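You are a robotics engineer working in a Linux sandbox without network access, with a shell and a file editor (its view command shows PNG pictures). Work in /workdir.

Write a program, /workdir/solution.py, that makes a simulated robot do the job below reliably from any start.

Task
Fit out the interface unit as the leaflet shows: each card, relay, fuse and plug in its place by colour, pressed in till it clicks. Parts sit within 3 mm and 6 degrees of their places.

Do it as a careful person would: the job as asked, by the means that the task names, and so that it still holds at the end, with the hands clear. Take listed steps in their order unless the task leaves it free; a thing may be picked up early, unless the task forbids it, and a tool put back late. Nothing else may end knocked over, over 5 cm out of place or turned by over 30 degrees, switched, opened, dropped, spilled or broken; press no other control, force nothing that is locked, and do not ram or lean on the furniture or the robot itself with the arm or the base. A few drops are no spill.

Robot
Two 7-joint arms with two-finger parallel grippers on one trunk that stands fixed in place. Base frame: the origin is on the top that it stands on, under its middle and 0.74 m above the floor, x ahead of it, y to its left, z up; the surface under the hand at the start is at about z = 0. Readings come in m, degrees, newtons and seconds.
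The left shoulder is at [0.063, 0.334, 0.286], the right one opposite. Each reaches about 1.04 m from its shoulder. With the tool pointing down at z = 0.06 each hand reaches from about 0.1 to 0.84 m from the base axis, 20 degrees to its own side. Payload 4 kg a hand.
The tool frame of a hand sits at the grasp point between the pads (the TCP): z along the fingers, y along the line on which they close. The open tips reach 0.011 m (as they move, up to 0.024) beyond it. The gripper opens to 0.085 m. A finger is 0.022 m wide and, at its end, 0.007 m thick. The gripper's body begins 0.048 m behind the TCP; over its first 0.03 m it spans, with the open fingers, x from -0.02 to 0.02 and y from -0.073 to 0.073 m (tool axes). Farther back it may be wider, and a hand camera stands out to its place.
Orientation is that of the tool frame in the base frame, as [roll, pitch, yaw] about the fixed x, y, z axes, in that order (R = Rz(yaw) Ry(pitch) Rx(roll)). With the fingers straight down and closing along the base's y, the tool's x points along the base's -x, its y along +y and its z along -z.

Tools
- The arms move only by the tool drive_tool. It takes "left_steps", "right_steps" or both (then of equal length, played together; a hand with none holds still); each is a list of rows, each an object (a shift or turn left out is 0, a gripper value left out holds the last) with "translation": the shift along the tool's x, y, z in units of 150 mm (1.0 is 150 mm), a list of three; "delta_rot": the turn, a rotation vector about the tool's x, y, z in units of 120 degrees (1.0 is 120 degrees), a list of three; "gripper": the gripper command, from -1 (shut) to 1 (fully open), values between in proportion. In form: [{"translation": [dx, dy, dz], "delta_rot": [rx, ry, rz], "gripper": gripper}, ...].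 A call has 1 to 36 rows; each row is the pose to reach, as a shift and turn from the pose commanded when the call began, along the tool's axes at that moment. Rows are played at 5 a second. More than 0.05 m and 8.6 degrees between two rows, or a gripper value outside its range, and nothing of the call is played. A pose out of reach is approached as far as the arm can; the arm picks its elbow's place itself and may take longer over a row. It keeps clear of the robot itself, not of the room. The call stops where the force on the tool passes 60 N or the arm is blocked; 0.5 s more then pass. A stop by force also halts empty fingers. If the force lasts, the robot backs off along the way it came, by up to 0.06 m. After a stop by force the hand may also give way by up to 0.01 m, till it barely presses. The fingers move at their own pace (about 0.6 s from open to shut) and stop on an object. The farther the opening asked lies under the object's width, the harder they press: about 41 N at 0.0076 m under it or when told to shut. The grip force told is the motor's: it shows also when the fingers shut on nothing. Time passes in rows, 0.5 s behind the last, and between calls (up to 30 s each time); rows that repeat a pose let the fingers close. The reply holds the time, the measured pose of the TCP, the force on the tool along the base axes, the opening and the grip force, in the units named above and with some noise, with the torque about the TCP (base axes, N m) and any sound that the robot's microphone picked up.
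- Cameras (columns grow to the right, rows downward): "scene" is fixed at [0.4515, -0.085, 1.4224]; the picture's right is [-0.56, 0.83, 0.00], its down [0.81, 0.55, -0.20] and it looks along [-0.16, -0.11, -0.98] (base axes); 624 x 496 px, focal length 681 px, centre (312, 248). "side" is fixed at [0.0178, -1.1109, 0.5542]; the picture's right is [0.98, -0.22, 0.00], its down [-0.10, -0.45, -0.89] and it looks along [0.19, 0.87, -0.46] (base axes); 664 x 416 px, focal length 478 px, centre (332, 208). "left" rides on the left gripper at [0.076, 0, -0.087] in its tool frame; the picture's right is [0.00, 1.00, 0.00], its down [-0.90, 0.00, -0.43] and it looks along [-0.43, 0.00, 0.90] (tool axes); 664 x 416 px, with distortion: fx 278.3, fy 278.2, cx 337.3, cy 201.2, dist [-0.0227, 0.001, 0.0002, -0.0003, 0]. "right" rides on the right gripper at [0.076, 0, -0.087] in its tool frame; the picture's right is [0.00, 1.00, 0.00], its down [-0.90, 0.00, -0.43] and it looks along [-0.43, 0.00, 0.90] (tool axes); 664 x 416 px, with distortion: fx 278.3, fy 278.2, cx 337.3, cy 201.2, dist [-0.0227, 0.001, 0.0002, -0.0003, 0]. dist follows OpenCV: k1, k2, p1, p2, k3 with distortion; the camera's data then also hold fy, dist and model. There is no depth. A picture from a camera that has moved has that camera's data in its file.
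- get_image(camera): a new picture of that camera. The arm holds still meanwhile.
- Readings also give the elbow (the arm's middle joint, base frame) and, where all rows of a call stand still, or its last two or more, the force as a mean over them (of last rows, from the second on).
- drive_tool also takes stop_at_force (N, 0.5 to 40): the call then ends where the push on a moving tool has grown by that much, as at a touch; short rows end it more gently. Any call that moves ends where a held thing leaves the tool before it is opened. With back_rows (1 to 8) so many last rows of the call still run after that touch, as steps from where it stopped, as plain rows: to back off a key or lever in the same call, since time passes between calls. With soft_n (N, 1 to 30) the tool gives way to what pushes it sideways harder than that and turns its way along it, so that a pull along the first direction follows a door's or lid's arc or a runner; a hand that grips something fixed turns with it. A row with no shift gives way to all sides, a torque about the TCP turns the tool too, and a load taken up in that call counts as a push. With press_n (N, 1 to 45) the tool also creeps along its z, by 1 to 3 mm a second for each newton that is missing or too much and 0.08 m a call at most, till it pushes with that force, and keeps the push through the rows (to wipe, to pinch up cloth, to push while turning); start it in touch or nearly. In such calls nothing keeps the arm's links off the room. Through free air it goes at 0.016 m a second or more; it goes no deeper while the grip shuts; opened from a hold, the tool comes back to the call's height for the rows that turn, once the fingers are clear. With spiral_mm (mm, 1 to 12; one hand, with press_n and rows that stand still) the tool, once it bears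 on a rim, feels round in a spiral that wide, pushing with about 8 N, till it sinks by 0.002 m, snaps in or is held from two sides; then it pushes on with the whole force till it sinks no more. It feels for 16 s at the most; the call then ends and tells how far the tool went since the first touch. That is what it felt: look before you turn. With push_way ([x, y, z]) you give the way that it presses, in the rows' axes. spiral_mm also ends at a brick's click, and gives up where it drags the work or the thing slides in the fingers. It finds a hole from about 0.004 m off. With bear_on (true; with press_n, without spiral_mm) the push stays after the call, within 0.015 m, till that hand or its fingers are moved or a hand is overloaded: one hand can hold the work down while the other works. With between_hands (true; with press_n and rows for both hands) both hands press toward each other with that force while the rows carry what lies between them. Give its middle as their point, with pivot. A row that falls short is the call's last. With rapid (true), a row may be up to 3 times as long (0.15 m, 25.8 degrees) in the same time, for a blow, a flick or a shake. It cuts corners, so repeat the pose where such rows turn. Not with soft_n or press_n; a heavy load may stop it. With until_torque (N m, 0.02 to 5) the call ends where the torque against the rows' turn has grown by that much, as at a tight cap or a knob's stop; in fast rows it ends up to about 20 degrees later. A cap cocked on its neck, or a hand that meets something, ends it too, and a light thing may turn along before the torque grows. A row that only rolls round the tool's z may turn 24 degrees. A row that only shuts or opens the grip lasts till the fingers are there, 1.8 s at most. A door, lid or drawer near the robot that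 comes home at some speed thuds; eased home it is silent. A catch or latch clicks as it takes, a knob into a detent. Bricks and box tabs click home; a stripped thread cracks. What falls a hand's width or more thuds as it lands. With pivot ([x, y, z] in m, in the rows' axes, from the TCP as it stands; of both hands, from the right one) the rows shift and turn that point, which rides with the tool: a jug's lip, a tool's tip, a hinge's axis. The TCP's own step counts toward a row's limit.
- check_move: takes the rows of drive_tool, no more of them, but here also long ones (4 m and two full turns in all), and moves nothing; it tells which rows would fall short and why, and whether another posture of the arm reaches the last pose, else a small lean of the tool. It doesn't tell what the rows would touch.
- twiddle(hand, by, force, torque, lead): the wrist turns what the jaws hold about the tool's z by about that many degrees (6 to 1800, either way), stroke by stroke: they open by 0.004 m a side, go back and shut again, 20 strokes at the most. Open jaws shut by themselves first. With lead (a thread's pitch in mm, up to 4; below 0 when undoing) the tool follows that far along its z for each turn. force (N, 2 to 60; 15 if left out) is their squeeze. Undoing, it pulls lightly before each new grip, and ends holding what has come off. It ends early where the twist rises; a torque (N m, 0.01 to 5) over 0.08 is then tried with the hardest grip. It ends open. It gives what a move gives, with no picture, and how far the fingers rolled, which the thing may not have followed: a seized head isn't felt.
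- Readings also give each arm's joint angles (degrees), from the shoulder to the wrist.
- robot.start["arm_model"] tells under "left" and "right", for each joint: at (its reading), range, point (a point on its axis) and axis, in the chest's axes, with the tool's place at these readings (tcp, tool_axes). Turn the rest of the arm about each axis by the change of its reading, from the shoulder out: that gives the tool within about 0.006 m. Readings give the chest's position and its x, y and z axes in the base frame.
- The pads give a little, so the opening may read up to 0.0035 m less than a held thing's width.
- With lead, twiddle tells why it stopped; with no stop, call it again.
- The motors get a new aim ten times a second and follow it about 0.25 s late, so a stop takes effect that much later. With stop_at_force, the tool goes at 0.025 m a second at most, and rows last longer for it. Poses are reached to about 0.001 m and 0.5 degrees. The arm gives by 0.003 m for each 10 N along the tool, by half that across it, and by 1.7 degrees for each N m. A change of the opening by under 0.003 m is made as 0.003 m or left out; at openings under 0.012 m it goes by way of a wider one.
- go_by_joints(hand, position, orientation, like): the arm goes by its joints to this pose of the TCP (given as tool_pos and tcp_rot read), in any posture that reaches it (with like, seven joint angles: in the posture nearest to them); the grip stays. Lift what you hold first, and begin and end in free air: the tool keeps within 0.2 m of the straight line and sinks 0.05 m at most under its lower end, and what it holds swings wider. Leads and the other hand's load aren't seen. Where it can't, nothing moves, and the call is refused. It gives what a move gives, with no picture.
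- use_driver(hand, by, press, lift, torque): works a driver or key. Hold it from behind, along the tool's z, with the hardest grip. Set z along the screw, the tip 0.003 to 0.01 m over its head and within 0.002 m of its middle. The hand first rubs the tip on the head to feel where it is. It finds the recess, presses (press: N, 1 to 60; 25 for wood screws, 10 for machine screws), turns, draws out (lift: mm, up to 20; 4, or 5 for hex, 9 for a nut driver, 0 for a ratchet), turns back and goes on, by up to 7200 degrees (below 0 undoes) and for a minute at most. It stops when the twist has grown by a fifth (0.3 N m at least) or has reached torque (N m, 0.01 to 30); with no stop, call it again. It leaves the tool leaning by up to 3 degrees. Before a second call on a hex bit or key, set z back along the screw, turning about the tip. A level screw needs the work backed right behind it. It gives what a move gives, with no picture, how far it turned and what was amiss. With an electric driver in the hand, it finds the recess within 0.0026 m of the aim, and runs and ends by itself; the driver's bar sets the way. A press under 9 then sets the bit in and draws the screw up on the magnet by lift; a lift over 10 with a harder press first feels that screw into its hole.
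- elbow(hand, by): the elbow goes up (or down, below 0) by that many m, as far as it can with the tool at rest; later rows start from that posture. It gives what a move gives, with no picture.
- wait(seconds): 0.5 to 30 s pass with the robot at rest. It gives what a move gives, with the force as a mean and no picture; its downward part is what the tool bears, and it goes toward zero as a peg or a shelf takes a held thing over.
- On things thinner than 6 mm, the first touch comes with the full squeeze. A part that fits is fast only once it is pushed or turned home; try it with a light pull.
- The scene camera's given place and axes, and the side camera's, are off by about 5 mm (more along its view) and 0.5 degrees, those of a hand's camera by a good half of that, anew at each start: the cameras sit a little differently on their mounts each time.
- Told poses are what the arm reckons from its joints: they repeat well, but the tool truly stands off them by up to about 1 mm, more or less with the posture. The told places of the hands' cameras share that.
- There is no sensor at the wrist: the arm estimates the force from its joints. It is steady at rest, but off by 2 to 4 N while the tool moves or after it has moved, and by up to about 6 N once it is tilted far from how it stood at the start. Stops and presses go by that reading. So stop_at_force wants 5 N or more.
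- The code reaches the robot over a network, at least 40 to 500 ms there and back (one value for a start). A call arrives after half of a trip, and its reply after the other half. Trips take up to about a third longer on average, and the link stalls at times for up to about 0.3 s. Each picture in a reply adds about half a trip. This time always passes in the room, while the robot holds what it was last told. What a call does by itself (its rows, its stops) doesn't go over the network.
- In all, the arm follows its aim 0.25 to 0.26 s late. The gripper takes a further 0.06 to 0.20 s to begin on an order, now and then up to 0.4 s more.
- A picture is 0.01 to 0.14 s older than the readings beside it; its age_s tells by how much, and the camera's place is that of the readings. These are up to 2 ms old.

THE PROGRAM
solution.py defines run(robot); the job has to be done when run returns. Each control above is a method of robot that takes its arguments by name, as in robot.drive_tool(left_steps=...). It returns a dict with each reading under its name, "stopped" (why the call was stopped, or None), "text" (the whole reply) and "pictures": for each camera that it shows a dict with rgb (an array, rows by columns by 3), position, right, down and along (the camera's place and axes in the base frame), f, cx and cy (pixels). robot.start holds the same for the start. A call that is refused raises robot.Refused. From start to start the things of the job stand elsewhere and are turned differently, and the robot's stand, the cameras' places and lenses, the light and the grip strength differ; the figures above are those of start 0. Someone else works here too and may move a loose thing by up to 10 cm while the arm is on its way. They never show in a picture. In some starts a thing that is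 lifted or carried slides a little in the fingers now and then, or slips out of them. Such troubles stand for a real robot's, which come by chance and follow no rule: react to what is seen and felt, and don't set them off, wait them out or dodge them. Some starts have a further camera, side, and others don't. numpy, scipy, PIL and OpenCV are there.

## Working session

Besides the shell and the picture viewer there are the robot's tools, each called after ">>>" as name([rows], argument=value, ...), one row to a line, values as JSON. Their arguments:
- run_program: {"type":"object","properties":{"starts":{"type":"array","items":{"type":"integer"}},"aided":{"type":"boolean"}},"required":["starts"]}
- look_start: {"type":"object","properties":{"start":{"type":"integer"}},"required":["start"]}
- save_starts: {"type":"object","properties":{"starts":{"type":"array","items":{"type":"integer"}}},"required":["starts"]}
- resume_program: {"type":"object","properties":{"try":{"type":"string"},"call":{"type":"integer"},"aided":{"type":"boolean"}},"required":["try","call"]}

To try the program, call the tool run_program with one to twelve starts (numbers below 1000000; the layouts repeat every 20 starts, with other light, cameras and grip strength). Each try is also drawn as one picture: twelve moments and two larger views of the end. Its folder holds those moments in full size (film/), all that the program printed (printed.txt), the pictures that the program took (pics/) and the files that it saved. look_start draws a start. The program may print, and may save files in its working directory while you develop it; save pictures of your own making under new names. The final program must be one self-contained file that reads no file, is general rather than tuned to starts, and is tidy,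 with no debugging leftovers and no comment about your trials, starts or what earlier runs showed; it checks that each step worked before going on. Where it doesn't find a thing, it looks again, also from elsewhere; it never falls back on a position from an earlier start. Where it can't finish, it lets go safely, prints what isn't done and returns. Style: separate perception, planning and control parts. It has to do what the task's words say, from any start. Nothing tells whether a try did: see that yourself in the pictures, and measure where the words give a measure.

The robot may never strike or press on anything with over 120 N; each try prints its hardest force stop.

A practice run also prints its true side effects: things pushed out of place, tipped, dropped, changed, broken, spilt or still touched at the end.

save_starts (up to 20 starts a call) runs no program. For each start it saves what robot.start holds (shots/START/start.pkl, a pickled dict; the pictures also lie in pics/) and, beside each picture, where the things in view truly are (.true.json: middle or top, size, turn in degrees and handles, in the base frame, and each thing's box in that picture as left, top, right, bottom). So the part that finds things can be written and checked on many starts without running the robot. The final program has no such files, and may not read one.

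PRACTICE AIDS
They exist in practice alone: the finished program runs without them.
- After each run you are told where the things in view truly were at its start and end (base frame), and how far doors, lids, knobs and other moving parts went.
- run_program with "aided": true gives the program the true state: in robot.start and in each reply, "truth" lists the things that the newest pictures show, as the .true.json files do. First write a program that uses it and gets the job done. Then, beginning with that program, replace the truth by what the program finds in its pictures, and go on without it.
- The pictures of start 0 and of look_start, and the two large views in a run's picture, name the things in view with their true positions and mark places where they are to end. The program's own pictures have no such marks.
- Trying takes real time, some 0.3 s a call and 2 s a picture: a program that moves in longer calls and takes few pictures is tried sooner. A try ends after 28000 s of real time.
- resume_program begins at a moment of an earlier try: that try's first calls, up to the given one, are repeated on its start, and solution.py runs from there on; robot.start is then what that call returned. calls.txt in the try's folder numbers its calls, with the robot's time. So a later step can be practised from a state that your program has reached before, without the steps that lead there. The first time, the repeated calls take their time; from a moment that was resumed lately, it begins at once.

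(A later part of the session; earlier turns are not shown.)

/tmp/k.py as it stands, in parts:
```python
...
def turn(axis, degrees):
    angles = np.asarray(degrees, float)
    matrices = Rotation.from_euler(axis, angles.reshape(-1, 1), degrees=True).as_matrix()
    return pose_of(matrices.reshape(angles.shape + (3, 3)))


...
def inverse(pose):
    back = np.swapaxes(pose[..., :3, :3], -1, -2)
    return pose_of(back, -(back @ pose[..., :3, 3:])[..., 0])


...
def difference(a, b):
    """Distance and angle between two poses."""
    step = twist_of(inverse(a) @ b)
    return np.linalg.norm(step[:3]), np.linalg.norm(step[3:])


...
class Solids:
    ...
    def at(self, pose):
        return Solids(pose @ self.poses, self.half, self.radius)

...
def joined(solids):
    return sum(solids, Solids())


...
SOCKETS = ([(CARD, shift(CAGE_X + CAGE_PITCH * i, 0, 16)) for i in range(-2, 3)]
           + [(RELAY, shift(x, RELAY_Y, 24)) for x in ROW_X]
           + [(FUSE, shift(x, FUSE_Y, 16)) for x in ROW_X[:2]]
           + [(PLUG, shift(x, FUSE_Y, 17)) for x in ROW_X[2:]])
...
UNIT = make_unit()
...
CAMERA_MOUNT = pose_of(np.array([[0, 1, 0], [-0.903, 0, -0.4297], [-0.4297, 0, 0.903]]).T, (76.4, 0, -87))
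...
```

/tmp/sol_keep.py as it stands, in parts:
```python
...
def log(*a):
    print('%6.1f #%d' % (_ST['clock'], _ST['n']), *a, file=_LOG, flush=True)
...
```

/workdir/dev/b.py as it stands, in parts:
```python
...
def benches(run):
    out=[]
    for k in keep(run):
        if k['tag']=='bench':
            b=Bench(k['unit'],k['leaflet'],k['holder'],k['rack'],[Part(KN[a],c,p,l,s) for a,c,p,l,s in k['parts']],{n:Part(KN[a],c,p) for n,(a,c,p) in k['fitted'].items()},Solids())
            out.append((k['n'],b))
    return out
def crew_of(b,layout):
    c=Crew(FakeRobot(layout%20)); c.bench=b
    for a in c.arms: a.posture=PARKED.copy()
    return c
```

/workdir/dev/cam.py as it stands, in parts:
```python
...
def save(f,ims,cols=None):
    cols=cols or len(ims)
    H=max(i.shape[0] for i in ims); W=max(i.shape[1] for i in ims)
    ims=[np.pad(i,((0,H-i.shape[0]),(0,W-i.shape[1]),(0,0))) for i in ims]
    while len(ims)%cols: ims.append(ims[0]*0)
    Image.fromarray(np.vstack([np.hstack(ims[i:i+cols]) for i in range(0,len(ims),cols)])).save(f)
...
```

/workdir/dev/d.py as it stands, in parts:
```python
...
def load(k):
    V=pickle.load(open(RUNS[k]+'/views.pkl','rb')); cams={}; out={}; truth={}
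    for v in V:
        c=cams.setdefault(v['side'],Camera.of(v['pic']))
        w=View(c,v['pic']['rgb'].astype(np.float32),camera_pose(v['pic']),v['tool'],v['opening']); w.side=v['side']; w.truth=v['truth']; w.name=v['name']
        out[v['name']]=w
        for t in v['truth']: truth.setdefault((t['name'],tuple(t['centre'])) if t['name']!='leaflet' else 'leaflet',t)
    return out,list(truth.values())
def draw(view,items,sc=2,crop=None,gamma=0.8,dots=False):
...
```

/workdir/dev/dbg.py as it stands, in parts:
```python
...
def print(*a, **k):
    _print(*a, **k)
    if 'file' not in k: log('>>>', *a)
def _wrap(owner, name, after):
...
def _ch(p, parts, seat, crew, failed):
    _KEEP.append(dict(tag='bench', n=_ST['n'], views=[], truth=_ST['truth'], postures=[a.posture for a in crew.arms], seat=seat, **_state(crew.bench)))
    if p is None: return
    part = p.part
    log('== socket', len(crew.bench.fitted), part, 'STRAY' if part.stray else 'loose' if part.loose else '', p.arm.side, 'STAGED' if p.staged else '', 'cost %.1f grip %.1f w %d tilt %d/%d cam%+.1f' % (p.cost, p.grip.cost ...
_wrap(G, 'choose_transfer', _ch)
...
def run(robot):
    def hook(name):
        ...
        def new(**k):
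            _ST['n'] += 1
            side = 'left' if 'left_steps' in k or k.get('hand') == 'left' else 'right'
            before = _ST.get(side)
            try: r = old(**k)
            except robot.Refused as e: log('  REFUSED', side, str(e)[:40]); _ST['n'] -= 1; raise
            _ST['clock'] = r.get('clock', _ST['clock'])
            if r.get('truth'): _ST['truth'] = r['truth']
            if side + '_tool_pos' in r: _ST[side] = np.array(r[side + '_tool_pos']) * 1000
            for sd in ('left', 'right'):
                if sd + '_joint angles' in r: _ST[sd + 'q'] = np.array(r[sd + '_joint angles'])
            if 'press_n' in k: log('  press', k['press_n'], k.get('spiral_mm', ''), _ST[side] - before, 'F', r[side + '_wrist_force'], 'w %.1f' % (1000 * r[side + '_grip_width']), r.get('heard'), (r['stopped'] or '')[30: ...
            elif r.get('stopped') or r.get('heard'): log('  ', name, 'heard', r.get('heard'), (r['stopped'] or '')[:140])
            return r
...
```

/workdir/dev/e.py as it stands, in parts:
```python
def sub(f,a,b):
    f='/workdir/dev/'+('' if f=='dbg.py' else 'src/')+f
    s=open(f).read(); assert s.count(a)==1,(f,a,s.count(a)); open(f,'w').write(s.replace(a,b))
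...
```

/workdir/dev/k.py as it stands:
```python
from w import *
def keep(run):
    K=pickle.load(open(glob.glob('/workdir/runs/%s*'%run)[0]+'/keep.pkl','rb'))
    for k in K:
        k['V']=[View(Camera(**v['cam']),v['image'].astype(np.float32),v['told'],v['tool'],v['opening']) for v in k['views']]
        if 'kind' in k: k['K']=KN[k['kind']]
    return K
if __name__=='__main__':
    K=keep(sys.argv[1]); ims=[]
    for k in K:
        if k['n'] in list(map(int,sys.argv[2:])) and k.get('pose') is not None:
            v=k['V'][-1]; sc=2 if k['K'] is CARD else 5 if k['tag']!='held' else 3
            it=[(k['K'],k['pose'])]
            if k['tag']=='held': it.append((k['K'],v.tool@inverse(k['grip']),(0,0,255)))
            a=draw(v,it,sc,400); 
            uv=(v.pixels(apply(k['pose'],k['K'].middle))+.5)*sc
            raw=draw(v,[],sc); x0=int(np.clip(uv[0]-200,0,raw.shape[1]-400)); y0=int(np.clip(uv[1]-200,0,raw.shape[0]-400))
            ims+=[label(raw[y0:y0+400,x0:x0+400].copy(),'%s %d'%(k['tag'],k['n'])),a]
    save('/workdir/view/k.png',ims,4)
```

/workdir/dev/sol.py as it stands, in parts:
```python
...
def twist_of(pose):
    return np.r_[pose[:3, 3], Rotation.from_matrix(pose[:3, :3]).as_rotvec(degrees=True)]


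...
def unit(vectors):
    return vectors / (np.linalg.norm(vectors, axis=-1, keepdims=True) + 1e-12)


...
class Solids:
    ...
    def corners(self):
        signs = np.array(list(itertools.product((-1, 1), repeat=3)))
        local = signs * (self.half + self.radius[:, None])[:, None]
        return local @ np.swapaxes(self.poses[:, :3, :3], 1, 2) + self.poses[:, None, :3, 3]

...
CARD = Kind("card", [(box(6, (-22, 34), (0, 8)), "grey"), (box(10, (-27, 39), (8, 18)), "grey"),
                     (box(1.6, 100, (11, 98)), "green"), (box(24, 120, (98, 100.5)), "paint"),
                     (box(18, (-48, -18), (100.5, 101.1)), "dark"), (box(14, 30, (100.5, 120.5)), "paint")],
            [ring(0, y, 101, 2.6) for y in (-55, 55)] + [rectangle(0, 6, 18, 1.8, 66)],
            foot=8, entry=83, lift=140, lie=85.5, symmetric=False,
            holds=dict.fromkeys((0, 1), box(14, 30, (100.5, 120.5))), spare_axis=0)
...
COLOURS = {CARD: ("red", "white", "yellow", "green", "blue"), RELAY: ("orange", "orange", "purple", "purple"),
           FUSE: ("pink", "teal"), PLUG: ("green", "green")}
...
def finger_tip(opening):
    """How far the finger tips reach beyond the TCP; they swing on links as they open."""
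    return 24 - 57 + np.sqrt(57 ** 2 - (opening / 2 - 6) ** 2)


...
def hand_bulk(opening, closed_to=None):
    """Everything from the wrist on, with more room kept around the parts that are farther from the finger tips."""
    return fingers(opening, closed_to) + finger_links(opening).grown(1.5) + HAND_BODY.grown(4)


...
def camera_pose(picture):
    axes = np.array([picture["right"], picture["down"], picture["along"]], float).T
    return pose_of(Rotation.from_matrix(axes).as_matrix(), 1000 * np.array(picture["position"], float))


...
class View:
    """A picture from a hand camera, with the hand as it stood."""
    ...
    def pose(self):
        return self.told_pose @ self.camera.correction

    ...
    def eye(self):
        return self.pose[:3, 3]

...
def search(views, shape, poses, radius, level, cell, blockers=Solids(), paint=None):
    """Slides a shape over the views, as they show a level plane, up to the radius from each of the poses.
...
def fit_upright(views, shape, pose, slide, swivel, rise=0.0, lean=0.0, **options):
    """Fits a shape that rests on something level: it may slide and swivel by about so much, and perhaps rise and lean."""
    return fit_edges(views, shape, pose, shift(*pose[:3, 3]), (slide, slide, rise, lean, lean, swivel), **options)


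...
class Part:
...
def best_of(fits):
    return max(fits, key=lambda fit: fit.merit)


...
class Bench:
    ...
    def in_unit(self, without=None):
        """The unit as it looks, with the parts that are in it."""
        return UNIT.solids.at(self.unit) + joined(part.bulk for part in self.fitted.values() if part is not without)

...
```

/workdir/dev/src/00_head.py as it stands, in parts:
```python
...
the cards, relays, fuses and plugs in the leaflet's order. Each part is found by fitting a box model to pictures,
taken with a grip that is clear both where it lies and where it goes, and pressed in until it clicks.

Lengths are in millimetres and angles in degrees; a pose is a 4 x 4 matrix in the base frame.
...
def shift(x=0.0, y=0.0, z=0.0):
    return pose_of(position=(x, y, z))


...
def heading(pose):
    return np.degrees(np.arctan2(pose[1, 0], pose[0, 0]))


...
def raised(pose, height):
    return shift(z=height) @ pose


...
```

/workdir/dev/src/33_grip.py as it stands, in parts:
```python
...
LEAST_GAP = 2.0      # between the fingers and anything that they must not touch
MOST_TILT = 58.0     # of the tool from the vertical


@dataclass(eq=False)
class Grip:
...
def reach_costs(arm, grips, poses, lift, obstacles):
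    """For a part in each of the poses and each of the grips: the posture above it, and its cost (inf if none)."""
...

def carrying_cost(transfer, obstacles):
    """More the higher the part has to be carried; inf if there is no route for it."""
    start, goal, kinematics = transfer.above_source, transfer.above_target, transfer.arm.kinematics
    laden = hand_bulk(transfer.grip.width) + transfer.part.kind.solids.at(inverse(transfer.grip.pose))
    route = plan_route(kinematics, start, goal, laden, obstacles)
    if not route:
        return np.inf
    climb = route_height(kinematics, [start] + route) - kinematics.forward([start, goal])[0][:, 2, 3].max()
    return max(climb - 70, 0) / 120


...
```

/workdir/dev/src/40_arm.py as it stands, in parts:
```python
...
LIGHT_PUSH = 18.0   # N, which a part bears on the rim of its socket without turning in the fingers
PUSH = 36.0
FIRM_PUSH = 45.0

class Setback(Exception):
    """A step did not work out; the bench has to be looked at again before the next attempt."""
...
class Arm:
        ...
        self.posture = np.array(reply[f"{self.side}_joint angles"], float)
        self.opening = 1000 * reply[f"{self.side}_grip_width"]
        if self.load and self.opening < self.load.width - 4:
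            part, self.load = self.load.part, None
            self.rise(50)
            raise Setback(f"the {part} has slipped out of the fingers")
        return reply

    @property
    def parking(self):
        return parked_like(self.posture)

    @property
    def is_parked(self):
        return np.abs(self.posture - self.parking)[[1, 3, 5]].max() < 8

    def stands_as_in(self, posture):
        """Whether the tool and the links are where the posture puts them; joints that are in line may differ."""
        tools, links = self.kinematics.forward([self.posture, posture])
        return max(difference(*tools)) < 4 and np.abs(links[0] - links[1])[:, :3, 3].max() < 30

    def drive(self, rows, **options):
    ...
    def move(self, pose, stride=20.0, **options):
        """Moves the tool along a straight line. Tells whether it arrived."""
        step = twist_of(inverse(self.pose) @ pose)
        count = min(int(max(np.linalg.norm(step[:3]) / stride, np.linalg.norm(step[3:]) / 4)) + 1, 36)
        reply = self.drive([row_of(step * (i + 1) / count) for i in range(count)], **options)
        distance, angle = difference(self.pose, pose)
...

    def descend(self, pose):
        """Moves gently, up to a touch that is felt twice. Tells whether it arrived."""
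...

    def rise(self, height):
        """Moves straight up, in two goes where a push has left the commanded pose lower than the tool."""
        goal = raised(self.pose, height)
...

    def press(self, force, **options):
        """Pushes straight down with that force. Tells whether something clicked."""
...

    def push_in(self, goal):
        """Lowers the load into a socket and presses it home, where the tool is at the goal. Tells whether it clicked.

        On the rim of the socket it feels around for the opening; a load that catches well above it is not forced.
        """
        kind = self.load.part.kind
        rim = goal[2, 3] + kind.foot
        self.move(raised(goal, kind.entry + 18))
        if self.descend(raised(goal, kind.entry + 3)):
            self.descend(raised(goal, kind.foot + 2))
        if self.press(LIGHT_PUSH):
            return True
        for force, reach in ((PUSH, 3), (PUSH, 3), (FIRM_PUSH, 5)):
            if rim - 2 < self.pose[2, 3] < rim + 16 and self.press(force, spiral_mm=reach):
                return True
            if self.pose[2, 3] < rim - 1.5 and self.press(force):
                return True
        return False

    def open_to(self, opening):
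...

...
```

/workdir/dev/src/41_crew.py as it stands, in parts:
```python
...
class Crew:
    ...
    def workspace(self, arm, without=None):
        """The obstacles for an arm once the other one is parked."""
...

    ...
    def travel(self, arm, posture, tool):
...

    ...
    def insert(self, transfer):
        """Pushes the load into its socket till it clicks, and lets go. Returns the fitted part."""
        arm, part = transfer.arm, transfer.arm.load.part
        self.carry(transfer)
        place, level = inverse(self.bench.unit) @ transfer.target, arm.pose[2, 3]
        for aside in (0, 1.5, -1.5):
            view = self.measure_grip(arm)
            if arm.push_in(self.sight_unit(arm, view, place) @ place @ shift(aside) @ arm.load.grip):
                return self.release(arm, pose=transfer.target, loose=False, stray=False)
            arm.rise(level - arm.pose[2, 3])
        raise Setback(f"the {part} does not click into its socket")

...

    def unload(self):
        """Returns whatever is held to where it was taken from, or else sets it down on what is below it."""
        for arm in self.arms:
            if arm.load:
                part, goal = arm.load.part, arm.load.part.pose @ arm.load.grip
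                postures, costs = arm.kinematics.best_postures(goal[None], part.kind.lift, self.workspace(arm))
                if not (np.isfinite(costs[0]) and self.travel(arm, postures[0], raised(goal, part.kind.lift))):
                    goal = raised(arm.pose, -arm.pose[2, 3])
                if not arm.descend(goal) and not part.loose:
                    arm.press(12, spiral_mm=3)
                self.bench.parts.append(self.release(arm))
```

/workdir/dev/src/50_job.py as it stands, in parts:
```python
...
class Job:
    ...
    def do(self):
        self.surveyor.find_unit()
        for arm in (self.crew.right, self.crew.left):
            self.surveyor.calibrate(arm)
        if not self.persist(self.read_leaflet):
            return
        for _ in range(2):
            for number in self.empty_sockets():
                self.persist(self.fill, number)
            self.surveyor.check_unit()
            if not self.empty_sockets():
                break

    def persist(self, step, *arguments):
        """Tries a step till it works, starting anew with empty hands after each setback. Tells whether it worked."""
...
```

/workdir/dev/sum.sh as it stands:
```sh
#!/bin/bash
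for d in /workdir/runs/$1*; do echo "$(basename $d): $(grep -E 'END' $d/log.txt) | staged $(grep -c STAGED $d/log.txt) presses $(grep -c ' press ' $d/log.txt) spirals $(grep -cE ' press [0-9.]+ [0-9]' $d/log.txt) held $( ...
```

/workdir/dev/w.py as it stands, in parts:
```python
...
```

>>> resume_program(try="031_start116", call=218, aided=true)

```text
start 116: the program ran to its end; ended at 512 s after 3 calls; force stops 0; side effects: if relay3 is still touched; picture: runs/039_start116/film.png
truly, at the start (base frame, m): red plug-in card middle [0.179, 0.103, 0.067], turned -72.0 degrees; white plug-in card middle [0.204, 0.026, 0.067], turned -72.0 degrees; yellow plug-in card middle [0.155, 0.179, 0.067], turned -72.0 degrees; green plug-in card middle [0.192, 0.065, 0.067], turned -72.0 degrees; blue plug-in card middle [0.167, 0.141, 0.067], turned -72.0 degrees; orange relay middle [0.41, -0.495, 0.011], turned 70.0 degrees; purple relay middle [0.41, -0.418, 0.011], turned -122.0 degrees; purple relay middle [0.332, -0.467, 0.03], turned -90.0 degrees; orange relay middle [0.493, -0.56, 0.011], turned -45.0 degrees; pink fuse middle [0.427, -0.599, 0.005], turned 15.0 degrees; teal fuse middle [0.089, -0.448, 0.005], turned 19.0 degrees; green terminal plug middle [0.268, -0.421, 0.022], turned -90.0 degrees; green terminal plug middle [0.268, -0.513, 0.022], turned -90.0 degrees; leaflet middle [0.587, -0.299, 0.133], turned -94.0 degrees; relay holder middle [0.3, -0.49, 0.008], turned -90.0 degrees
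truly, at the end (base frame, m): red plug-in card middle [0.32, -0.039, 0.077], turned -90.0 degrees; white plug-in card middle [0.32, -0.064, 0.077], turned -90.0 degrees; yellow plug-in card middle [0.32, -0.09, 0.077], turned -90.0 degrees; green plug-in card middle [0.32, -0.115, 0.077], turned -90.0 degrees; blue plug-in card middle [0.32, -0.141, 0.077], turned -90.0 degrees; orange relay middle [0.354, -0.202, 0.047], turned -90.0 degrees; purple relay middle [0.354, -0.282, 0.047], turned -91.0 degrees; purple relay middle [0.354, -0.242, 0.047], turned -90.0 degrees; orange relay middle [0.354, -0.324, 0.048], turned -90.0 degrees; pink fuse middle [0.427, -0.599, 0.005], turned 15.0 degrees; teal fuse middle [0.089, -0.448, 0.005], turned 19.0 degrees; green terminal plug middle [0.268, -0.421, 0.022], turned -90.0 degrees; green terminal plug middle [0.268, -0.513, 0.022], turned -90.0 degrees; relay holder middle [0.3, -0.49, 0.008], turned -90.0 degrees; leaflet middle [0.587, -0.299, 0.133], turned -94.0 degrees
right [ 354.3 -344.3   66.6] 55.20024260652256
before orange relay [0.354, -0.323, 0.051] -90.0 2 [0.029, 0.073]
snap stopped in row 10 (right hand): it sank and bears again, or is held from two sides; the commanded pose is now the measured one [ 353.5 -345.8   62.4] 6.7999999999999545
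after orange relay [0.354, -0.324, 0.048] -90.0 5 [0.025, 0.071]
```

```bash
cd /workdir && cat > dev/lean.py <<'E'
from k import *
import json,re
def final_views(run):
    d=glob.glob('/workdir/runs/%s*'%run)[0]; K=keep(run)
    cams={}
    for k in K:
        if k['tag'] in('held','refit'):
            v=k['V'][0]; cams[tuple(np.round(v.camera.correction[:3,3],3))]=v.camera
    b=[k for k in K if k['tag']=='bench'][-1]
    n=len({l.split()[1] for l in open(d+'/log.txt') if 'inplace' in l})
    out=[]
    side_of={}
    cur=None
    held=[k for k in K if k['tag']=='refit']
    sides=[re.search(r'(left|right)',l).group(1) for l in open(d+'/log.txt') if '== socket' in l]
    for k,s in zip(held,sides): side_of[s]=k['V'][0].camera
    for f in sorted(glob.glob(d+'/pics/*.json'))[-n:]:
        j=json.load(open(f)); s='left' if 'left' in f else 'right'
        if s not in side_of: continue
        im=cv2.imread(f[:-4]+'png')[...,::-1].astype(np.float32); p=camera_pose(j)
        out.append(View(side_of[s],im,p,p@inverse(CAMERA_MOUNT),85.))
    cols='red white yellow green blue orange purple purple orange pink teal green green'.split()
    bench=Bench(unit=b['unit']); bench.fitted={i:Part(k,c,b['unit']@s) for i,((k,s),c) in enumerate(zip(SOCKETS,cols))}
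    return out,bench
def seat_fit(view,part,blockers):
    leans=[np.eye(4)]+[turn(a,d) for a in 'xy' for d in (-5,5)]
    return best_of(fit_upright([view],part.kind,part.pose@l,1,2,0.7,1.5,paint=part.colour,blockers=blockers) for l in leans)
if __name__=='__main__':
  for run in sys.argv[1:]:
    V,b=final_views(run)
    for v in V:
        parts=joined(p.bulk for p in b.fitted.values())
        u=fit_upright([v],UNIT,b.unit,1.5,0.3,1,0.2,blockers=parts); mv=u.pose@inverse(b.unit)
        s=''
        for i,p in b.fitted.items():
            q=replace(p,pose=mv@p.pose); f=seat_fit(v,q,b.in_unit(p).at(mv))
            if f.seen>0.25 and f.support>0.3 and f.agreement>0.45: s+=' %d:%.1f/%.1f'%(i,*difference(f.pose,q.pose))
        print(run[-3:],'u%.2f %.1f'%(u.support,difference(u.pose,b.unit)[0]),s)
E
python3 dev/lean.py 035_start20{0,1,2,3,4,5,6,7,8,9}
```

```text
200 u0.84 2.5  0:0.4/0.3 1:0.3/0.6 2:0.0/0.6 3:0.7/0.2 4:0.6/0.7 5:0.1/0.6 6:0.2/0.7
201 u0.89 1.3  0:0.7/0.3 1:0.6/0.2 2:0.5/0.1 3:0.7/0.1 4:1.0/0.1 9:0.8/6.0
201 u0.77 0.7  3:0.8/0.1 4:1.1/0.2 5:2.5/3.4 6:0.3/0.7 7:2.0/2.8 8:1.0/2.6 9:1.8/3.7 10:1.9/3.4 11:0.1/0.3 12:0.2/0.4
202 u0.79 0.8  0:0.4/0.5 1:0.5/0.2 2:0.9/0.2 3:0.9/0.1 4:0.7/0.5 5:1.5/3.2 6:0.5/0.9 7:1.8/2.8 9:1.5/3.8 10:1.3/3.3 11:0.3/0.2 12:1.0/3.9
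202 u0.73 1.1  5:0.3/0.6 6:0.4/0.2 7:0.4/1.0 8:1.4/4.2 9:0.9/4.0 10:0.3/0.3 11:0.7/4.2 12:0.3/1.1
203 u0.91 0.8  0:0.8/0.4 1:0.6/0.4 2:0.6/0.4 3:0.6/0.3 4:0.4/0.4 5:1.3/3.3 6:1.3/3.3 7:0.1/0.6 8:2.2/2.8
204 u0.89 1.0  0:0.7/0.4 1:0.5/0.3 2:0.6/0.3 3:0.6/0.3 4:0.5/0.3 5:1.2/3.5 6:0.4/0.5 7:1.1/3.8 8:0.3/0.7
204 u0.77 1.1  3:0.8/0.7 4:1.9/0.9 5:0.4/0.7 6:0.5/1.2 7:0.7/2.9 8:0.5/0.5 9:1.2/4.0 10:0.2/0.6 11:0.8/4.1 12:0.2/0.3
205 u0.86 1.7  0:0.8/0.4 1:0.9/0.2 2:0.8/0.2 3:0.8/0.4 4:0.8/0.3 5:1.2/3.5 6:0.7/0.5 7:1.1/3.5 8:0.3/0.5 9:0.2/0.1 10:0.5/0.5 11:0.2/0.7 12:1.1/3.8
205 u0.72 1.5  5:0.7/1.4 6:0.6/0.9 7:0.7/0.8 8:0.2/1.1 9:0.3/0.7 10:0.3/0.8 11:0.4/0.5 12:0.3/0.5
206 u0.85 0.7  0:0.1/0.6 1:0.5/0.3 2:0.4/0.4 3:0.6/0.3 4:0.8/0.3 5:0.5/0.4 9:1.9/3.4
206 u0.76 0.9  3:0.6/0.8 4:0.6/0.5 5:2.6/4.0 6:0.2/1.0 7:0.6/3.2 8:0.4/0.9 9:0.1/0.4 10:1.9/2.8 11:1.1/4.1 12:0.2/0.4
207 u0.89 1.6  0:0.6/0.2 1:0.8/0.2 2:0.7/0.2 3:0.7/0.2 4:0.6/0.4 5:0.2/5.2 6:0.6/4.2 9:0.9/1.1 10:0.4/0.5 11:0.4/4.6
208 u0.86 1.0  0:0.5/0.2 1:0.7/0.9 2:0.6/0.2 3:0.4/0.7 4:0.5/0.6 5:1.0/3.9 6:0.9/0.2 9:1.1/3.7 10:0.4/0.7
209 u0.86 0.9  0:0.7/0.3 1:0.8/0.4 2:0.8/0.2 3:0.7/0.3 4:0.9/0.2 9:1.0/3.7 10:0.4/4.5
209 u0.84 0.8  1:1.2/0.7 2:0.9/0.7 3:1.1/0.6 4:1.3/0.4 5:2.1/3.4 6:2.5/3.4 7:0.2/0.3 8:0.5/0.6 9:0.4/0.7 10:1.8/3.2 11:0.3/0.3 12:0.4/0.5
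```

```bash
cd /workdir && cp -r dev/src dev/src_bak_035 && cat dev/e.py && python3 - <<'E'
import sys; sys.path.insert(0,'/workdir/dev')
from e import *
sub('40_arm.py','''        if self.press(LIGHT_PUSH):
            return True
        for force, reach in ((PUSH, 3), (PUSH, 3), (FIRM_PUSH, 5)):
            if rim - 2 < self.pose[2, 3] < rim + 16 and self.press(force, spiral_mm=reach):
                return True
            if self.pose[2, 3] < rim - 1.5 and self.press(force):
                return True
        return False
''','''        if self.press(LIGHT_PUSH) or (self.level < rim - 3 and self.press(PUSH)):
            return True
        for reach, force in ((3, PUSH), (3, PUSH), (5, FIRM_PUSH)):
            if self.level < rim + 16 and self.press(PUSH, spiral_mm=reach):
                return True
            if self.level < rim - 2.5 and self.press(force):
                return True
        return False
''')
sub('40_arm.py','''    @property
    def parking(self):''','''    @property
    def level(self):
        return self.pose[2, 3]

    @property
    def parking(self):''')
sub('40_arm.py','''PUSH = 36.0
FIRM''','''TOP_PUSH = 26.0     # N, which rights a part that has clicked in aslant
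PUSH = 36.0
FIRM''')
sub('41_crew.py','place, level = inverse(self.bench.unit) @ transfer.target, arm.pose[2, 3]','place, level = inverse(self.bench.unit) @ transfer.target, arm.level')
sub('41_crew.py','arm.rise(level - arm.pose[2, 3])','arm.rise(level - arm.level)')
sub('41_crew.py','goal = raised(arm.pose, -arm.pose[2, 3])','goal = raised(arm.pose, -arm.level)')
sub('41_crew.py','''    def unload(self):''','''    def press_down(self, part):
        """Presses on the top of a fitted part with the shut fingers, and feels whether it then sits fully home."""
        for arm, posture, tool in plan_presses(part, self):
            arm.open_to(0)
            if self.travel(arm, posture, raised(tool, PRESS_LIFT)):
                arm.move(raised(tool, 15))
                arm.descend(raised(tool, 3))
                arm.press(TOP_PUSH)
                excess = arm.level - tool[2, 3]
                arm.rise(PRESS_LIFT)
                if abs(excess) > 2.5:
                    raise Setback(f"the top of the {part} is not at the height of its place")
                return
        raise Setback(f"the top of the {part} cannot be reached")

    def unload(self):''')
sub('33_grip.py','''MOST_TILT = 58.0     # of the tool from the vertical
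''','''MOST_TILT = 58.0     # of the tool from the vertical
PRESS_LIFT = 45.0    # from how high the shut fingers come down on a fitted part
''')
sub('33_grip.py','''def carrying_cost(''','''def plan_presses(part, crew):
    """Ways to press on a part's top with shut fingers, best first: the arm, its posture above, and the tool's pose."""
    top = shift(z=part.kind.height + finger_tip(0))
    touches = [Grip(top @ turn("z", yaw) @ turn("x", 180), 0, 0.0, 0.0) for yaw in range(0, 360, 30)]
    options = []
    for arm in crew.arms:
        (postures,), (costs,) = reach_costs(arm, touches, part.pose[None], PRESS_LIFT, crew.workspace(arm, part))
        costs += np.abs(postures - arm.posture).max(1) / 90 + 2 * arm.is_parked
        options += [(cost, arm, posture, part.pose @ touch.pose)
                    for cost, posture, touch in zip(costs, postures, touches) if np.isfinite(cost)]
    return [option[1:] for option in sorted(options, key=lambda option: option[0])]


def carrying_cost(''')
sub('50_job.py','''                self.persist(self.fill, number)
''','''                if self.persist(self.fill, number) and SOCKETS[number][0] is not CARD:   # guides keep a card upright
                    self.persist(self.crew.press_down, self.bench.fitted[number])
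''')
sub('00_head.py','''taken with a grip that is clear both where it lies and where it goes, and pressed in until it clicks.
''','''taken with a grip that is clear both where it lies and where it goes, and pressed in until it clicks. The small
parts, which can click in aslant, are then pressed once more from above.
''')
E
cat >> dev/dbg.py <<'E'
_wrap(G, 'plan_presses', lambda r, part, crew: log('  top', part, len(r), r and (r[0][0].side, r[0][2][:3, 3], round(heading(r[0][2])))))
E
sed -i "s/k.get('spiral_mm', ''), _ST\[side\] - before,/k.get('spiral_mm', ''), _ST[side] - before, 'z %.1f' % _ST[side][2],/" dev/dbg.py
python3 dev/build.py dev/dbg.py && cat dev/b.py | head -40
```

```text
def sub(f,a,b):
    f='/workdir/dev/'+('' if f=='dbg.py' else 'src/')+f
    s=open(f).read(); assert s.count(a)==1,(f,a,s.count(a)); open(f,'w').write(s.replace(a,b))
def between(f,a,b,new):
    f='/workdir/dev/'+('' if f=='dbg.py' else 'src/')+f
    s=open(f).read(); i=s.index(a); j=s.index(b,i) if b else len(s); open(f,'w').write(s[:i]+new+s[j:])
2127 lines
from k import *
def benches(run):
    out=[]
    for k in keep(run):
        if k['tag']=='bench':
            b=Bench(k['unit'],k['leaflet'],k['holder'],k['rack'],[Part(KN[a],c,p,l,s) for a,c,p,l,s in k['parts']],{n:Part(KN[a],c,p) for n,(a,c,p) in k['fitted'].items()},Solids())
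            out.append((k['n'],b))
    return out
def crew_of(b,layout):
    c=Crew(FakeRobot(layout%20)); c.bench=b
    for a in c.arms: a.posture=PARKED.copy()
    return c
```

```bash
cd /workdir && cat > dev/tp.py <<'E'
from b import *
import os
for d in sorted(glob.glob('/workdir/runs/03[15]_*')):
    run=os.path.basename(d); s=int(run.split('start')[1])
    B=benches(run)
    if not B: continue
    b=B[0][1]; c=crew_of(b,s); out=[]
    b.fitted={i:Part(k,COLOURS[k][0],b.unit@t) for i,(k,t) in enumerate(SOCKETS)}
    t=time.time()
    for i in range(5,13):
        o=plan_presses(b.fitted[i],c); out.append('%d+%d'%(sum(x[0] is c.left for x in o),sum(x[0] is c.right for x in o)))
    print(s%20,*out,'%.1fs'%(time.time()-t))
E
python3 dev/tp.py; awk '$1>200 && $1<600' runs/035_start207/log.txt | grep -vE "locate|spots|holder|rack|move short|identify" | cut -c1-170
```

```text
9 12+12 12+12 12+12 12+12 6+6 12+12 12+12 12+12 0.2s
10 12+12 12+12 12+12 12+12 6+6 12+12 12+12 12+12 0.2s
11 12+12 12+12 12+12 12+12 6+6 12+12 12+12 12+12 0.2s
12 12+12 12+12 12+12 12+12 6+6 12+12 12+12 12+12 0.3s
13 12+12 12+12 12+12 12+12 6+6 12+12 12+12 12+12 0.3s
15 12+12 12+12 12+12 12+12 6+6 12+12 12+12 12+12 0.3s
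16 12+12 12+12 12+12 0+12 6+6 12+12 12+0 12+0 0.3s
17 12+12 12+12 12+12 12+12 6+6 12+12 12+12 12+12 0.3s
18 12+12 12+12 12+12 12+12 6+6 12+12 12+12 12+12 0.3s
0 12+12 12+12 12+12 0+12 6+6 12+12 12+0 12+0 0.2s
1 12+12 12+12 12+12 12+12 6+6 12+12 12+12 12+12 0.2s
2 12+12 12+12 12+12 12+12 6+6 12+12 12+12 12+12 0.2s
3 12+12 12+12 12+12 12+12 6+6 12+12 12+12 12+12 0.3s
4 12+12 12+12 12+12 12+12 6+6 12+12 12+12 12+12 0.2s
5 12+12 12+12 12+12 12+12 6+6 12+12 12+12 12+12 0.3s
6 12+12 12+12 12+12 12+12 6+6 12+12 12+12 12+12 0.3s
7 12+12 12+12 12+12 0+12 6+6 12+12 12+0 12+0 0.3s
8 12+12 12+12 12+12 0+12 6+6 12+12 12+0 12+0 0.2s
9 12+12 12+12 12+12 12+12 6+6 12+12 12+12 12+12 0.3s
 204.6 #71    go_by_joints heard None stopped (right hand): the held thing left the tool; the commanded pose is now the measured one
 207.3 #73 >>> Setback: the red card has slipped out of the fingers.
 285.9 #99    go_by_joints heard thud 
 285.9 #100 stray red card 3 [508.  104.3  12. ] ['0.31/0.58', '0.19/0.71', '0.15/0.67'] (None, 91)
 307.2 #105 stray red card 4 [508.  104.3  12. ] ['0.17/0.60', '0.15/0.62', '0.13/0.64'] (None, 98)
 334.9 #112 stray red card 3 [436.   38.3  12. ] ['0.62/0.67', '0.60/0.65', '0.18/0.68'] (None, 85)
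 334.9 #112   NO ROUTE left [ 43.   61.5   0.2  36.2   5.5 107.3 -10.5] [ 151.1   10.5    0.1  124.9    3.4   60.3 -121.2]
 396.1 #125 stray green card 3 [-79.9 230.6  12. ] [] []
 415.4 #131 stray green card 3 [-52.9 206.6  12. ] [] []
 438.7 #140 stray green card 3 [573.9 -30.8  12. ] [] []
 452.6 #145 stray green card 3 [574.    8.2  12. ] [] []
 511.1 #167   NO ROUTE left [ 0.8 -4.1 -1.5 44.5 32.  46.1 80.6] [ 96.7  13.9 -78.6 131.7  22.3  57.7  48.9]
 511.1 #167   NO ROUTE left [ 0.8 -4.1 -1.5 44.5 32.  46.1 80.6] [128.1  19.4 -46.3 122.7  19.3  65.   80.4]
 511.1 #167   NO ROUTE right [ -0.7  -4.6  -0.8  43.8  -4.2  46.1 -50. ] [ 95.9  61.  -51.1  45.4  48.5  97.6  -8.3]
 511.1 #167   NO ROUTE left [ 0.8 -4.1 -1.5 44.5 32.  46.1 80.6] [145.7  27.1 -32.7 115.1  19.3  72.  105.8]
 511.1 #167   NO ROUTE left [ 0.8 -4.1 -1.5 44.5 32.  46.1 80.6] [ 92.8  14.5 -73.2 129.6  19.1  57.6   1.6]
 511.1 #167   NO ROUTE left [ 0.8 -4.1 -1.5 44.5 32.  46.1 80.6] [145.2  40.9 -48.4 109.5  29.3  83.3 115.3]
 511.1 #167   NO ROUTE right [ -0.7  -4.6  -0.8  43.8  -4.2  46.1 -50. ] [ 98.3  63.1 -32.7  31.1  28.5 101.8  34.4]
 511.1 #167   NO ROUTE right [ -0.7  -4.6  -0.8  43.8  -4.2  46.1 -50. ] [ 91.9  56.6 -54.3  58.9  50.4  90.   43.1]
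 511.1 #167   NO ROUTE left [ 0.8 -4.1 -1.5 44.5 32.  46.1 80.6] [-113.6  -13.6   58.4  141.6   26.4   55.6    4.7]
 562.5 #175 stray green card 3 [-79.9 230.6  12. ] [] []
 578.0 #179 stray green card 3 [-52.9 206.6  12. ] [] []
 598.1 #188 stray green card 3 [214.  107.4  51.8] ['0.70/0.80', '0.59/0.63', '0.22/0.56'] (None, 4)
 598.1 #188 SURVEYED missing []
 598.1 #188 == socket 0 red card STRAY right  cost 4.0 grip 2.8 w 30 tilt 54/30 cam-0.5 [319.9 -39.8] cpu 293
```

>>> run_program(starts=[222])

```text
start 222: the program ran to its end; ended at 979 s after 430 calls; force stops 0; side effects: none; picture: runs/040_start222/film.png
truly, at the start (base frame, m): red plug-in card middle [0.258, 0.354, 0.067], turned -96.0 degrees; white plug-in card middle [0.25, 0.275, 0.067], turned -96.0 degrees; yellow plug-in card middle [0.267, 0.434, 0.067], turned -96.0 degrees; green plug-in card middle [0.254, 0.314, 0.067], turned -96.0 degrees; blue plug-in card middle [0.262, 0.394, 0.067], turned -96.0 degrees; orange relay middle [0.332, -0.299, 0.03], turned -90.0 degrees; purple relay middle [0.332, -0.207, 0.03], turned -90.0 degrees; purple relay middle [0.332, -0.253, 0.03], turned -90.0 degrees; orange relay middle [0.428, -0.26, 0.011], turned 60.0 degrees; pink fuse middle [0.205, -0.428, 0.005], turned 40.0 degrees; teal fuse middle [0.203, -0.238, 0.005], turned 1.0 degrees; green terminal plug middle [0.268, -0.207, 0.022], turned -90.0 degrees; green terminal plug middle [0.14, -0.247, 0.008], turned 10.0 degrees; leaflet middle [0.569, -0.119, 0.133], turned -90.0 degrees; relay holder middle [0.3, -0.276, 0.008], turned -90.0 degrees
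truly, at the end (base frame, m): red plug-in card middle [0.32, 0.161, 0.077], turned -90.0 degrees; white plug-in card middle [0.32, 0.135, 0.077], turned -90.0 degrees; yellow plug-in card middle [0.32, 0.11, 0.077], turned -90.0 degrees; green plug-in card middle [0.32, 0.085, 0.077], turned -90.0 degrees; blue plug-in card middle [0.32, 0.059, 0.077], turned -90.0 degrees; orange relay middle [0.354, -0.002, 0.047], turned -90.0 degrees; purple relay middle [0.354, -0.042, 0.047], turned -90.0 degrees; purple relay middle [0.354, -0.082, 0.047], turned -90.0 degrees; orange relay middle [0.354, -0.122, 0.047], turned -90.0 degrees; pink fuse middle [0.28, -0.002, 0.033], turned -90.0 degrees; teal fuse middle [0.28, -0.042, 0.033], turned -90.0 degrees; green terminal plug middle [0.28, -0.082, 0.032], turned -91.0 degrees; green terminal plug middle [0.28, -0.122, 0.032], turned 90.0 degrees
Setback: the fingers did not close properly on the teal fuse.
Setback: the green plug has slipped out of the fingers.
Done: every part has clicked in and shows in its place.
```

```bash
cd /workdir && grep -A1 "  top" runs/040_start222/log.txt | cut -c1-150; sed -n '/ #60 /,/ #112 /p' runs/035_start207/log.txt | cut -c1-170 | head -50; ls runs/035_start207/pics/*.png | sed -n 24,48p | xargs -n1 basename | tr '\n' ' '; sed -n 90,102p runs/035_start207/calls.txt
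```

```text
 377.8 #159   top orange relay 24 ('right', array([354.8,  -1.4,  91.7]), -90)
 384.9 #164   press 26.0  [ 0.2  0.6 -2. ] z 92.6 F [-4.4, -4.9, 26.4] w 0.0 None 
--
 414.6 #182   top purple relay 24 ('right', array([354.4, -41.4,  91.7]), -90)
 421.4 #187   press 26.0  [ 0.4  0.2 -1.3] z 92.6 F [-3.0, -4.9, 25.8] w 0.0 None 
--
 456.7 #205   top purple relay 24 ('right', array([354.1, -81.4,  91.7]), 90)
 463.5 #210   press 26.0  [ 0.1  0.1 -2.4] z 92.5 F [-2.5, -5.0, 26.2] w 0.0 None 
--
 505.5 #229   top orange relay 24 ('right', array([ 353.8, -121.4,   91.7]), -30)
 516.8 #235   press 26.0  [ 0.4  1.4 -3. ] z 92.5 F [-4.2, 0.3, 27.1] w 0.0 None 
--
 587.5 #260   top pink fuse 12 ('right', array([280.8,  -0.8,  71.7]), -60)
 599.7 #266   press 26.0  [ 0.6  2.4 -2.3] z 72.1 F [-1.1, -1.7, 24.5] w 0.0 None 
--
 766.9 #332   top teal fuse 24 ('left', array([280.4, -40.8,  71.7]), -120)
 777.2 #338   press 26.0  [ 0.4 -1.5 -2.1] z 71.8 F [-4.5, 8.2, 26.9] w 0.0 None 
--
 810.2 #356   top green plug 24 ('left', array([280.1, -80.8,  68.7]), 0)
 816.9 #361   press 26.0  [ 0.3 -1.6 -1.6] z 70.4 F [-3.3, 6.3, 26.4] w 0.0 None 
--
 950.0 #414   top green plug 24 ('left', array([ 279.8, -120.8,   68.7]), -120)
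 960.5 #420   press 26.0  [ 1.2 -0.6 -1.2] z 70.2 F [-7.0, 9.2, 26.8] w 0.0 None 
 177.5 #60 identify pink fuse 2 [ 201.6 -618.6] ['0.68/0.91'] None
 177.5 #60 SURVEYED missing []
 183.0 #62 leaflet red whi yel gre blu ora pur pur ora pin tea gre gre
 183.0 #62 == socket 0 red card  right  cost 1.2 grip 1.0 w 30 tilt 1/0 cam-0.0 [319.9 -39.8] cpu 36
 193.5 #66 refit red card sup 0.66 agr 0.75 seen 0.77 moved [ 0.9 -1.5 -0.  -0.   0.  -0. ] truth None
 204.6 #71    go_by_joints heard None stopped (right hand): the held thing left the tool; the commanded pose is now the measured one
 206.3 #72   move short [ 2.1 -1.1 -0.8] ang 0.1
 207.3 #73 >>> Setback: the red card has slipped out of the fingers.
 243.8 #85 locate (array([ 496. , -318.9]), np.float64(-93.4))
 243.8 #85 locate (array([202. , 120.7]), np.float64(-115.0))
 243.8 #85 locate (array([ 267.6, -461.7]), np.float64(-119.7))
 254.8 #87 rack -115 [('yellow', -115), ('blue', -115), ('white', -115)]
 263.8 #91 holder -120 ['purple relay', 'orange relay', 'green plug', 'teal fuse', 'green plug']
 263.8 #91 spots ('green', 'red') 5 [508 104  12] [435  38  12] [468  53  12] [103 119  12]
 277.9 #97 identify red card 2 [508.  104.3] [] []
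 285.9 #99    go_by_joints heard thud 
 285.9 #100 identify red card 3 [508.  104.3] [] []
 285.9 #100 stray red card 3 [508.  104.3  12. ] ['0.31/0.58', '0.19/0.71', '0.15/0.67'] (None, 91)
 307.2 #105 identify red card 4 [508.  104.3] [] []
 307.2 #105 stray red card 4 [508.  104.3  12. ] ['0.17/0.60', '0.15/0.62', '0.13/0.64'] (None, 98)
 328.5 #109 identify red card 2 [436.   38.3] [] []
 334.9 #112 identify red card 3 [436.   38.3] ['0.15/0.54', '0.13/0.55'] None
084_right.png 089_right.png 104_right.png 106_right.png 109_right.png 111_right.png 114_right.png 118_right.png 123_right.png 125_right.png 129_right.png 135_left.png 138_left.png 140_left.png 143_left.png 149_left.png 153_left.png 158_left.png 160_left.png 165_left.png 169_left.png 171_left.png 175_left.png 178_left.png 180_left.png 90 263.8 s go_by_joints
91 263.9 s get_image
92 269.2 s go_by_joints
93 271.9 s go_by_joints
94 273.6 s go_by_joints
95 273.8 s get_image
96 277.9 s go_by_joints
97 278.2 s get_image
98 283.1 s go_by_joints
99 285.9 s go_by_joints
100 286.1 s get_image
101 299.8 s go_by_joints
102 302.3 s go_by_joints
```

View /workdir/runs/035_start207/film.png

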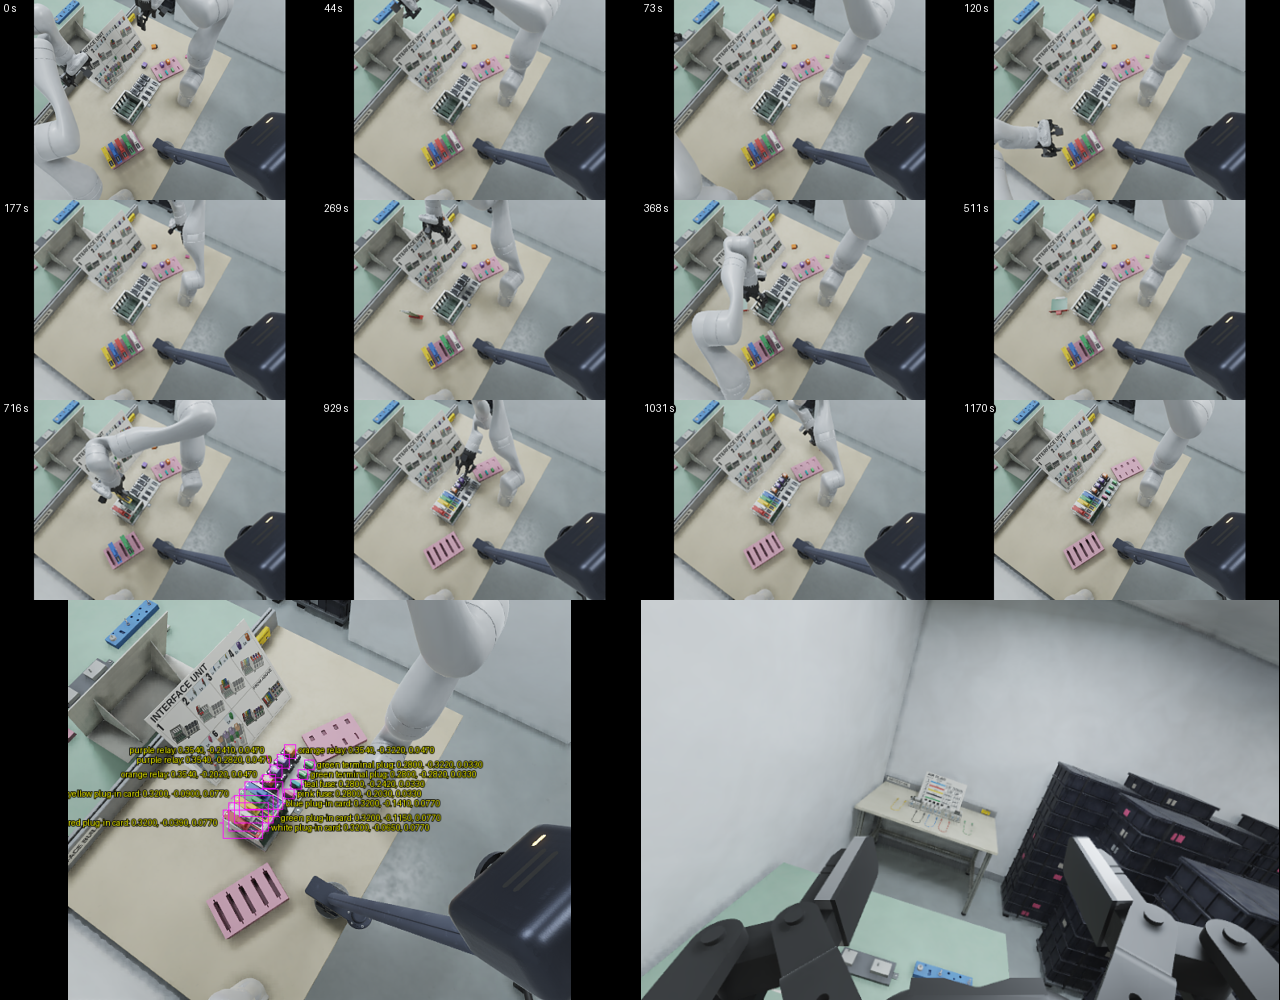

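```bash
cd /workdir && cat > dev/x5.py <<'E'
from b import *
K=keep('035_start207')
for k in K:
    if k['tag']=='stray' and k['n'] in (100,105):
        print(k['n'],[(v.tool[:3,3].round(), hand_bulk(85).at(v.tool).corners()[...,2].min().round()) for v in k['V']])
        if k['n']==100: V=k['V']
B=dict(benches('035_start207'))
print(list(B))
b=B[188]
for p in b.parts:
    if p.kind is CARD: print(p, twist_of(inverse(b.rack)@p.pose), p.stray)
b=B[60]
for p in b.parts:
    if p.kind is CARD: print(p, twist_of(inverse(b.rack)@p.pose), p.stray)
import json
fs=sorted(glob.glob('/workdir/runs/035_start207/pics/*.png'))
print([f[-13:] for f in fs[14:32]])
save('/workdir/view/a.png',[draw(v,[],1) for v in V]+[cv2.imread(fs[int(sys.argv[1])])[...,::-1]],2)
E
python3 dev/x5.py 27
```

```text
100 [(array([532.,  64., 178.]), np.float64(164.0)), (array([445., 150., 165.]), np.float64(142.0)), (array([468.,  11., 151.]), np.float64(112.0))]
105 [(array([532.,  64., 178.]), np.float64(164.0)), (array([445., 150., 165.]), np.float64(142.0)), (array([468.,  11., 151.]), np.float64(112.0)), (array([546., 189., 157.]), np.float64(122.0))]
[60, 62, 188, 207, 225, 242, 260, 277, 294, 311, 329, 340, 359, 371, 388, 405, 421]
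yellow card [-83.03  -0.41   5.97   0.04   1.99  -0.24] False
blue card [-43.5    0.12   5.97   0.06   1.93   0.03] False
white card [75.25 -0.24  5.96  0.06  1.97  0.08] False
red card [ 22.19 380.47   3.06  84.43  51.15 -92.08] True
green card [37.75 -0.54  4.53 -0.08 -3.81  0.01] True
yellow card [-82.73  -0.28   5.96   0.03   2.03  -0.18] False
blue card [-43.19   0.08   5.94   0.07   2.02  -0.14] False
red card [-3.52  0.02  5.98  0.04  1.98 -0.06] False
green card [35.99 -0.31  5.98  0.05  2.03 -0.06] False
white card [75.78 -0.42  5.96  0.04  1.99  0.03] False
['/052_left.png', '/056_left.png', '/060_left.png', '065_right.png', '069_right.png', '073_right.png', '075_right.png', '079_right.png', '082_right.png', '084_right.png', '089_right.png', '104_right.png', '106_right.png', '109_right.png', '111_right.png', '114_right.png', '118_right.png', '123_right.png']
```

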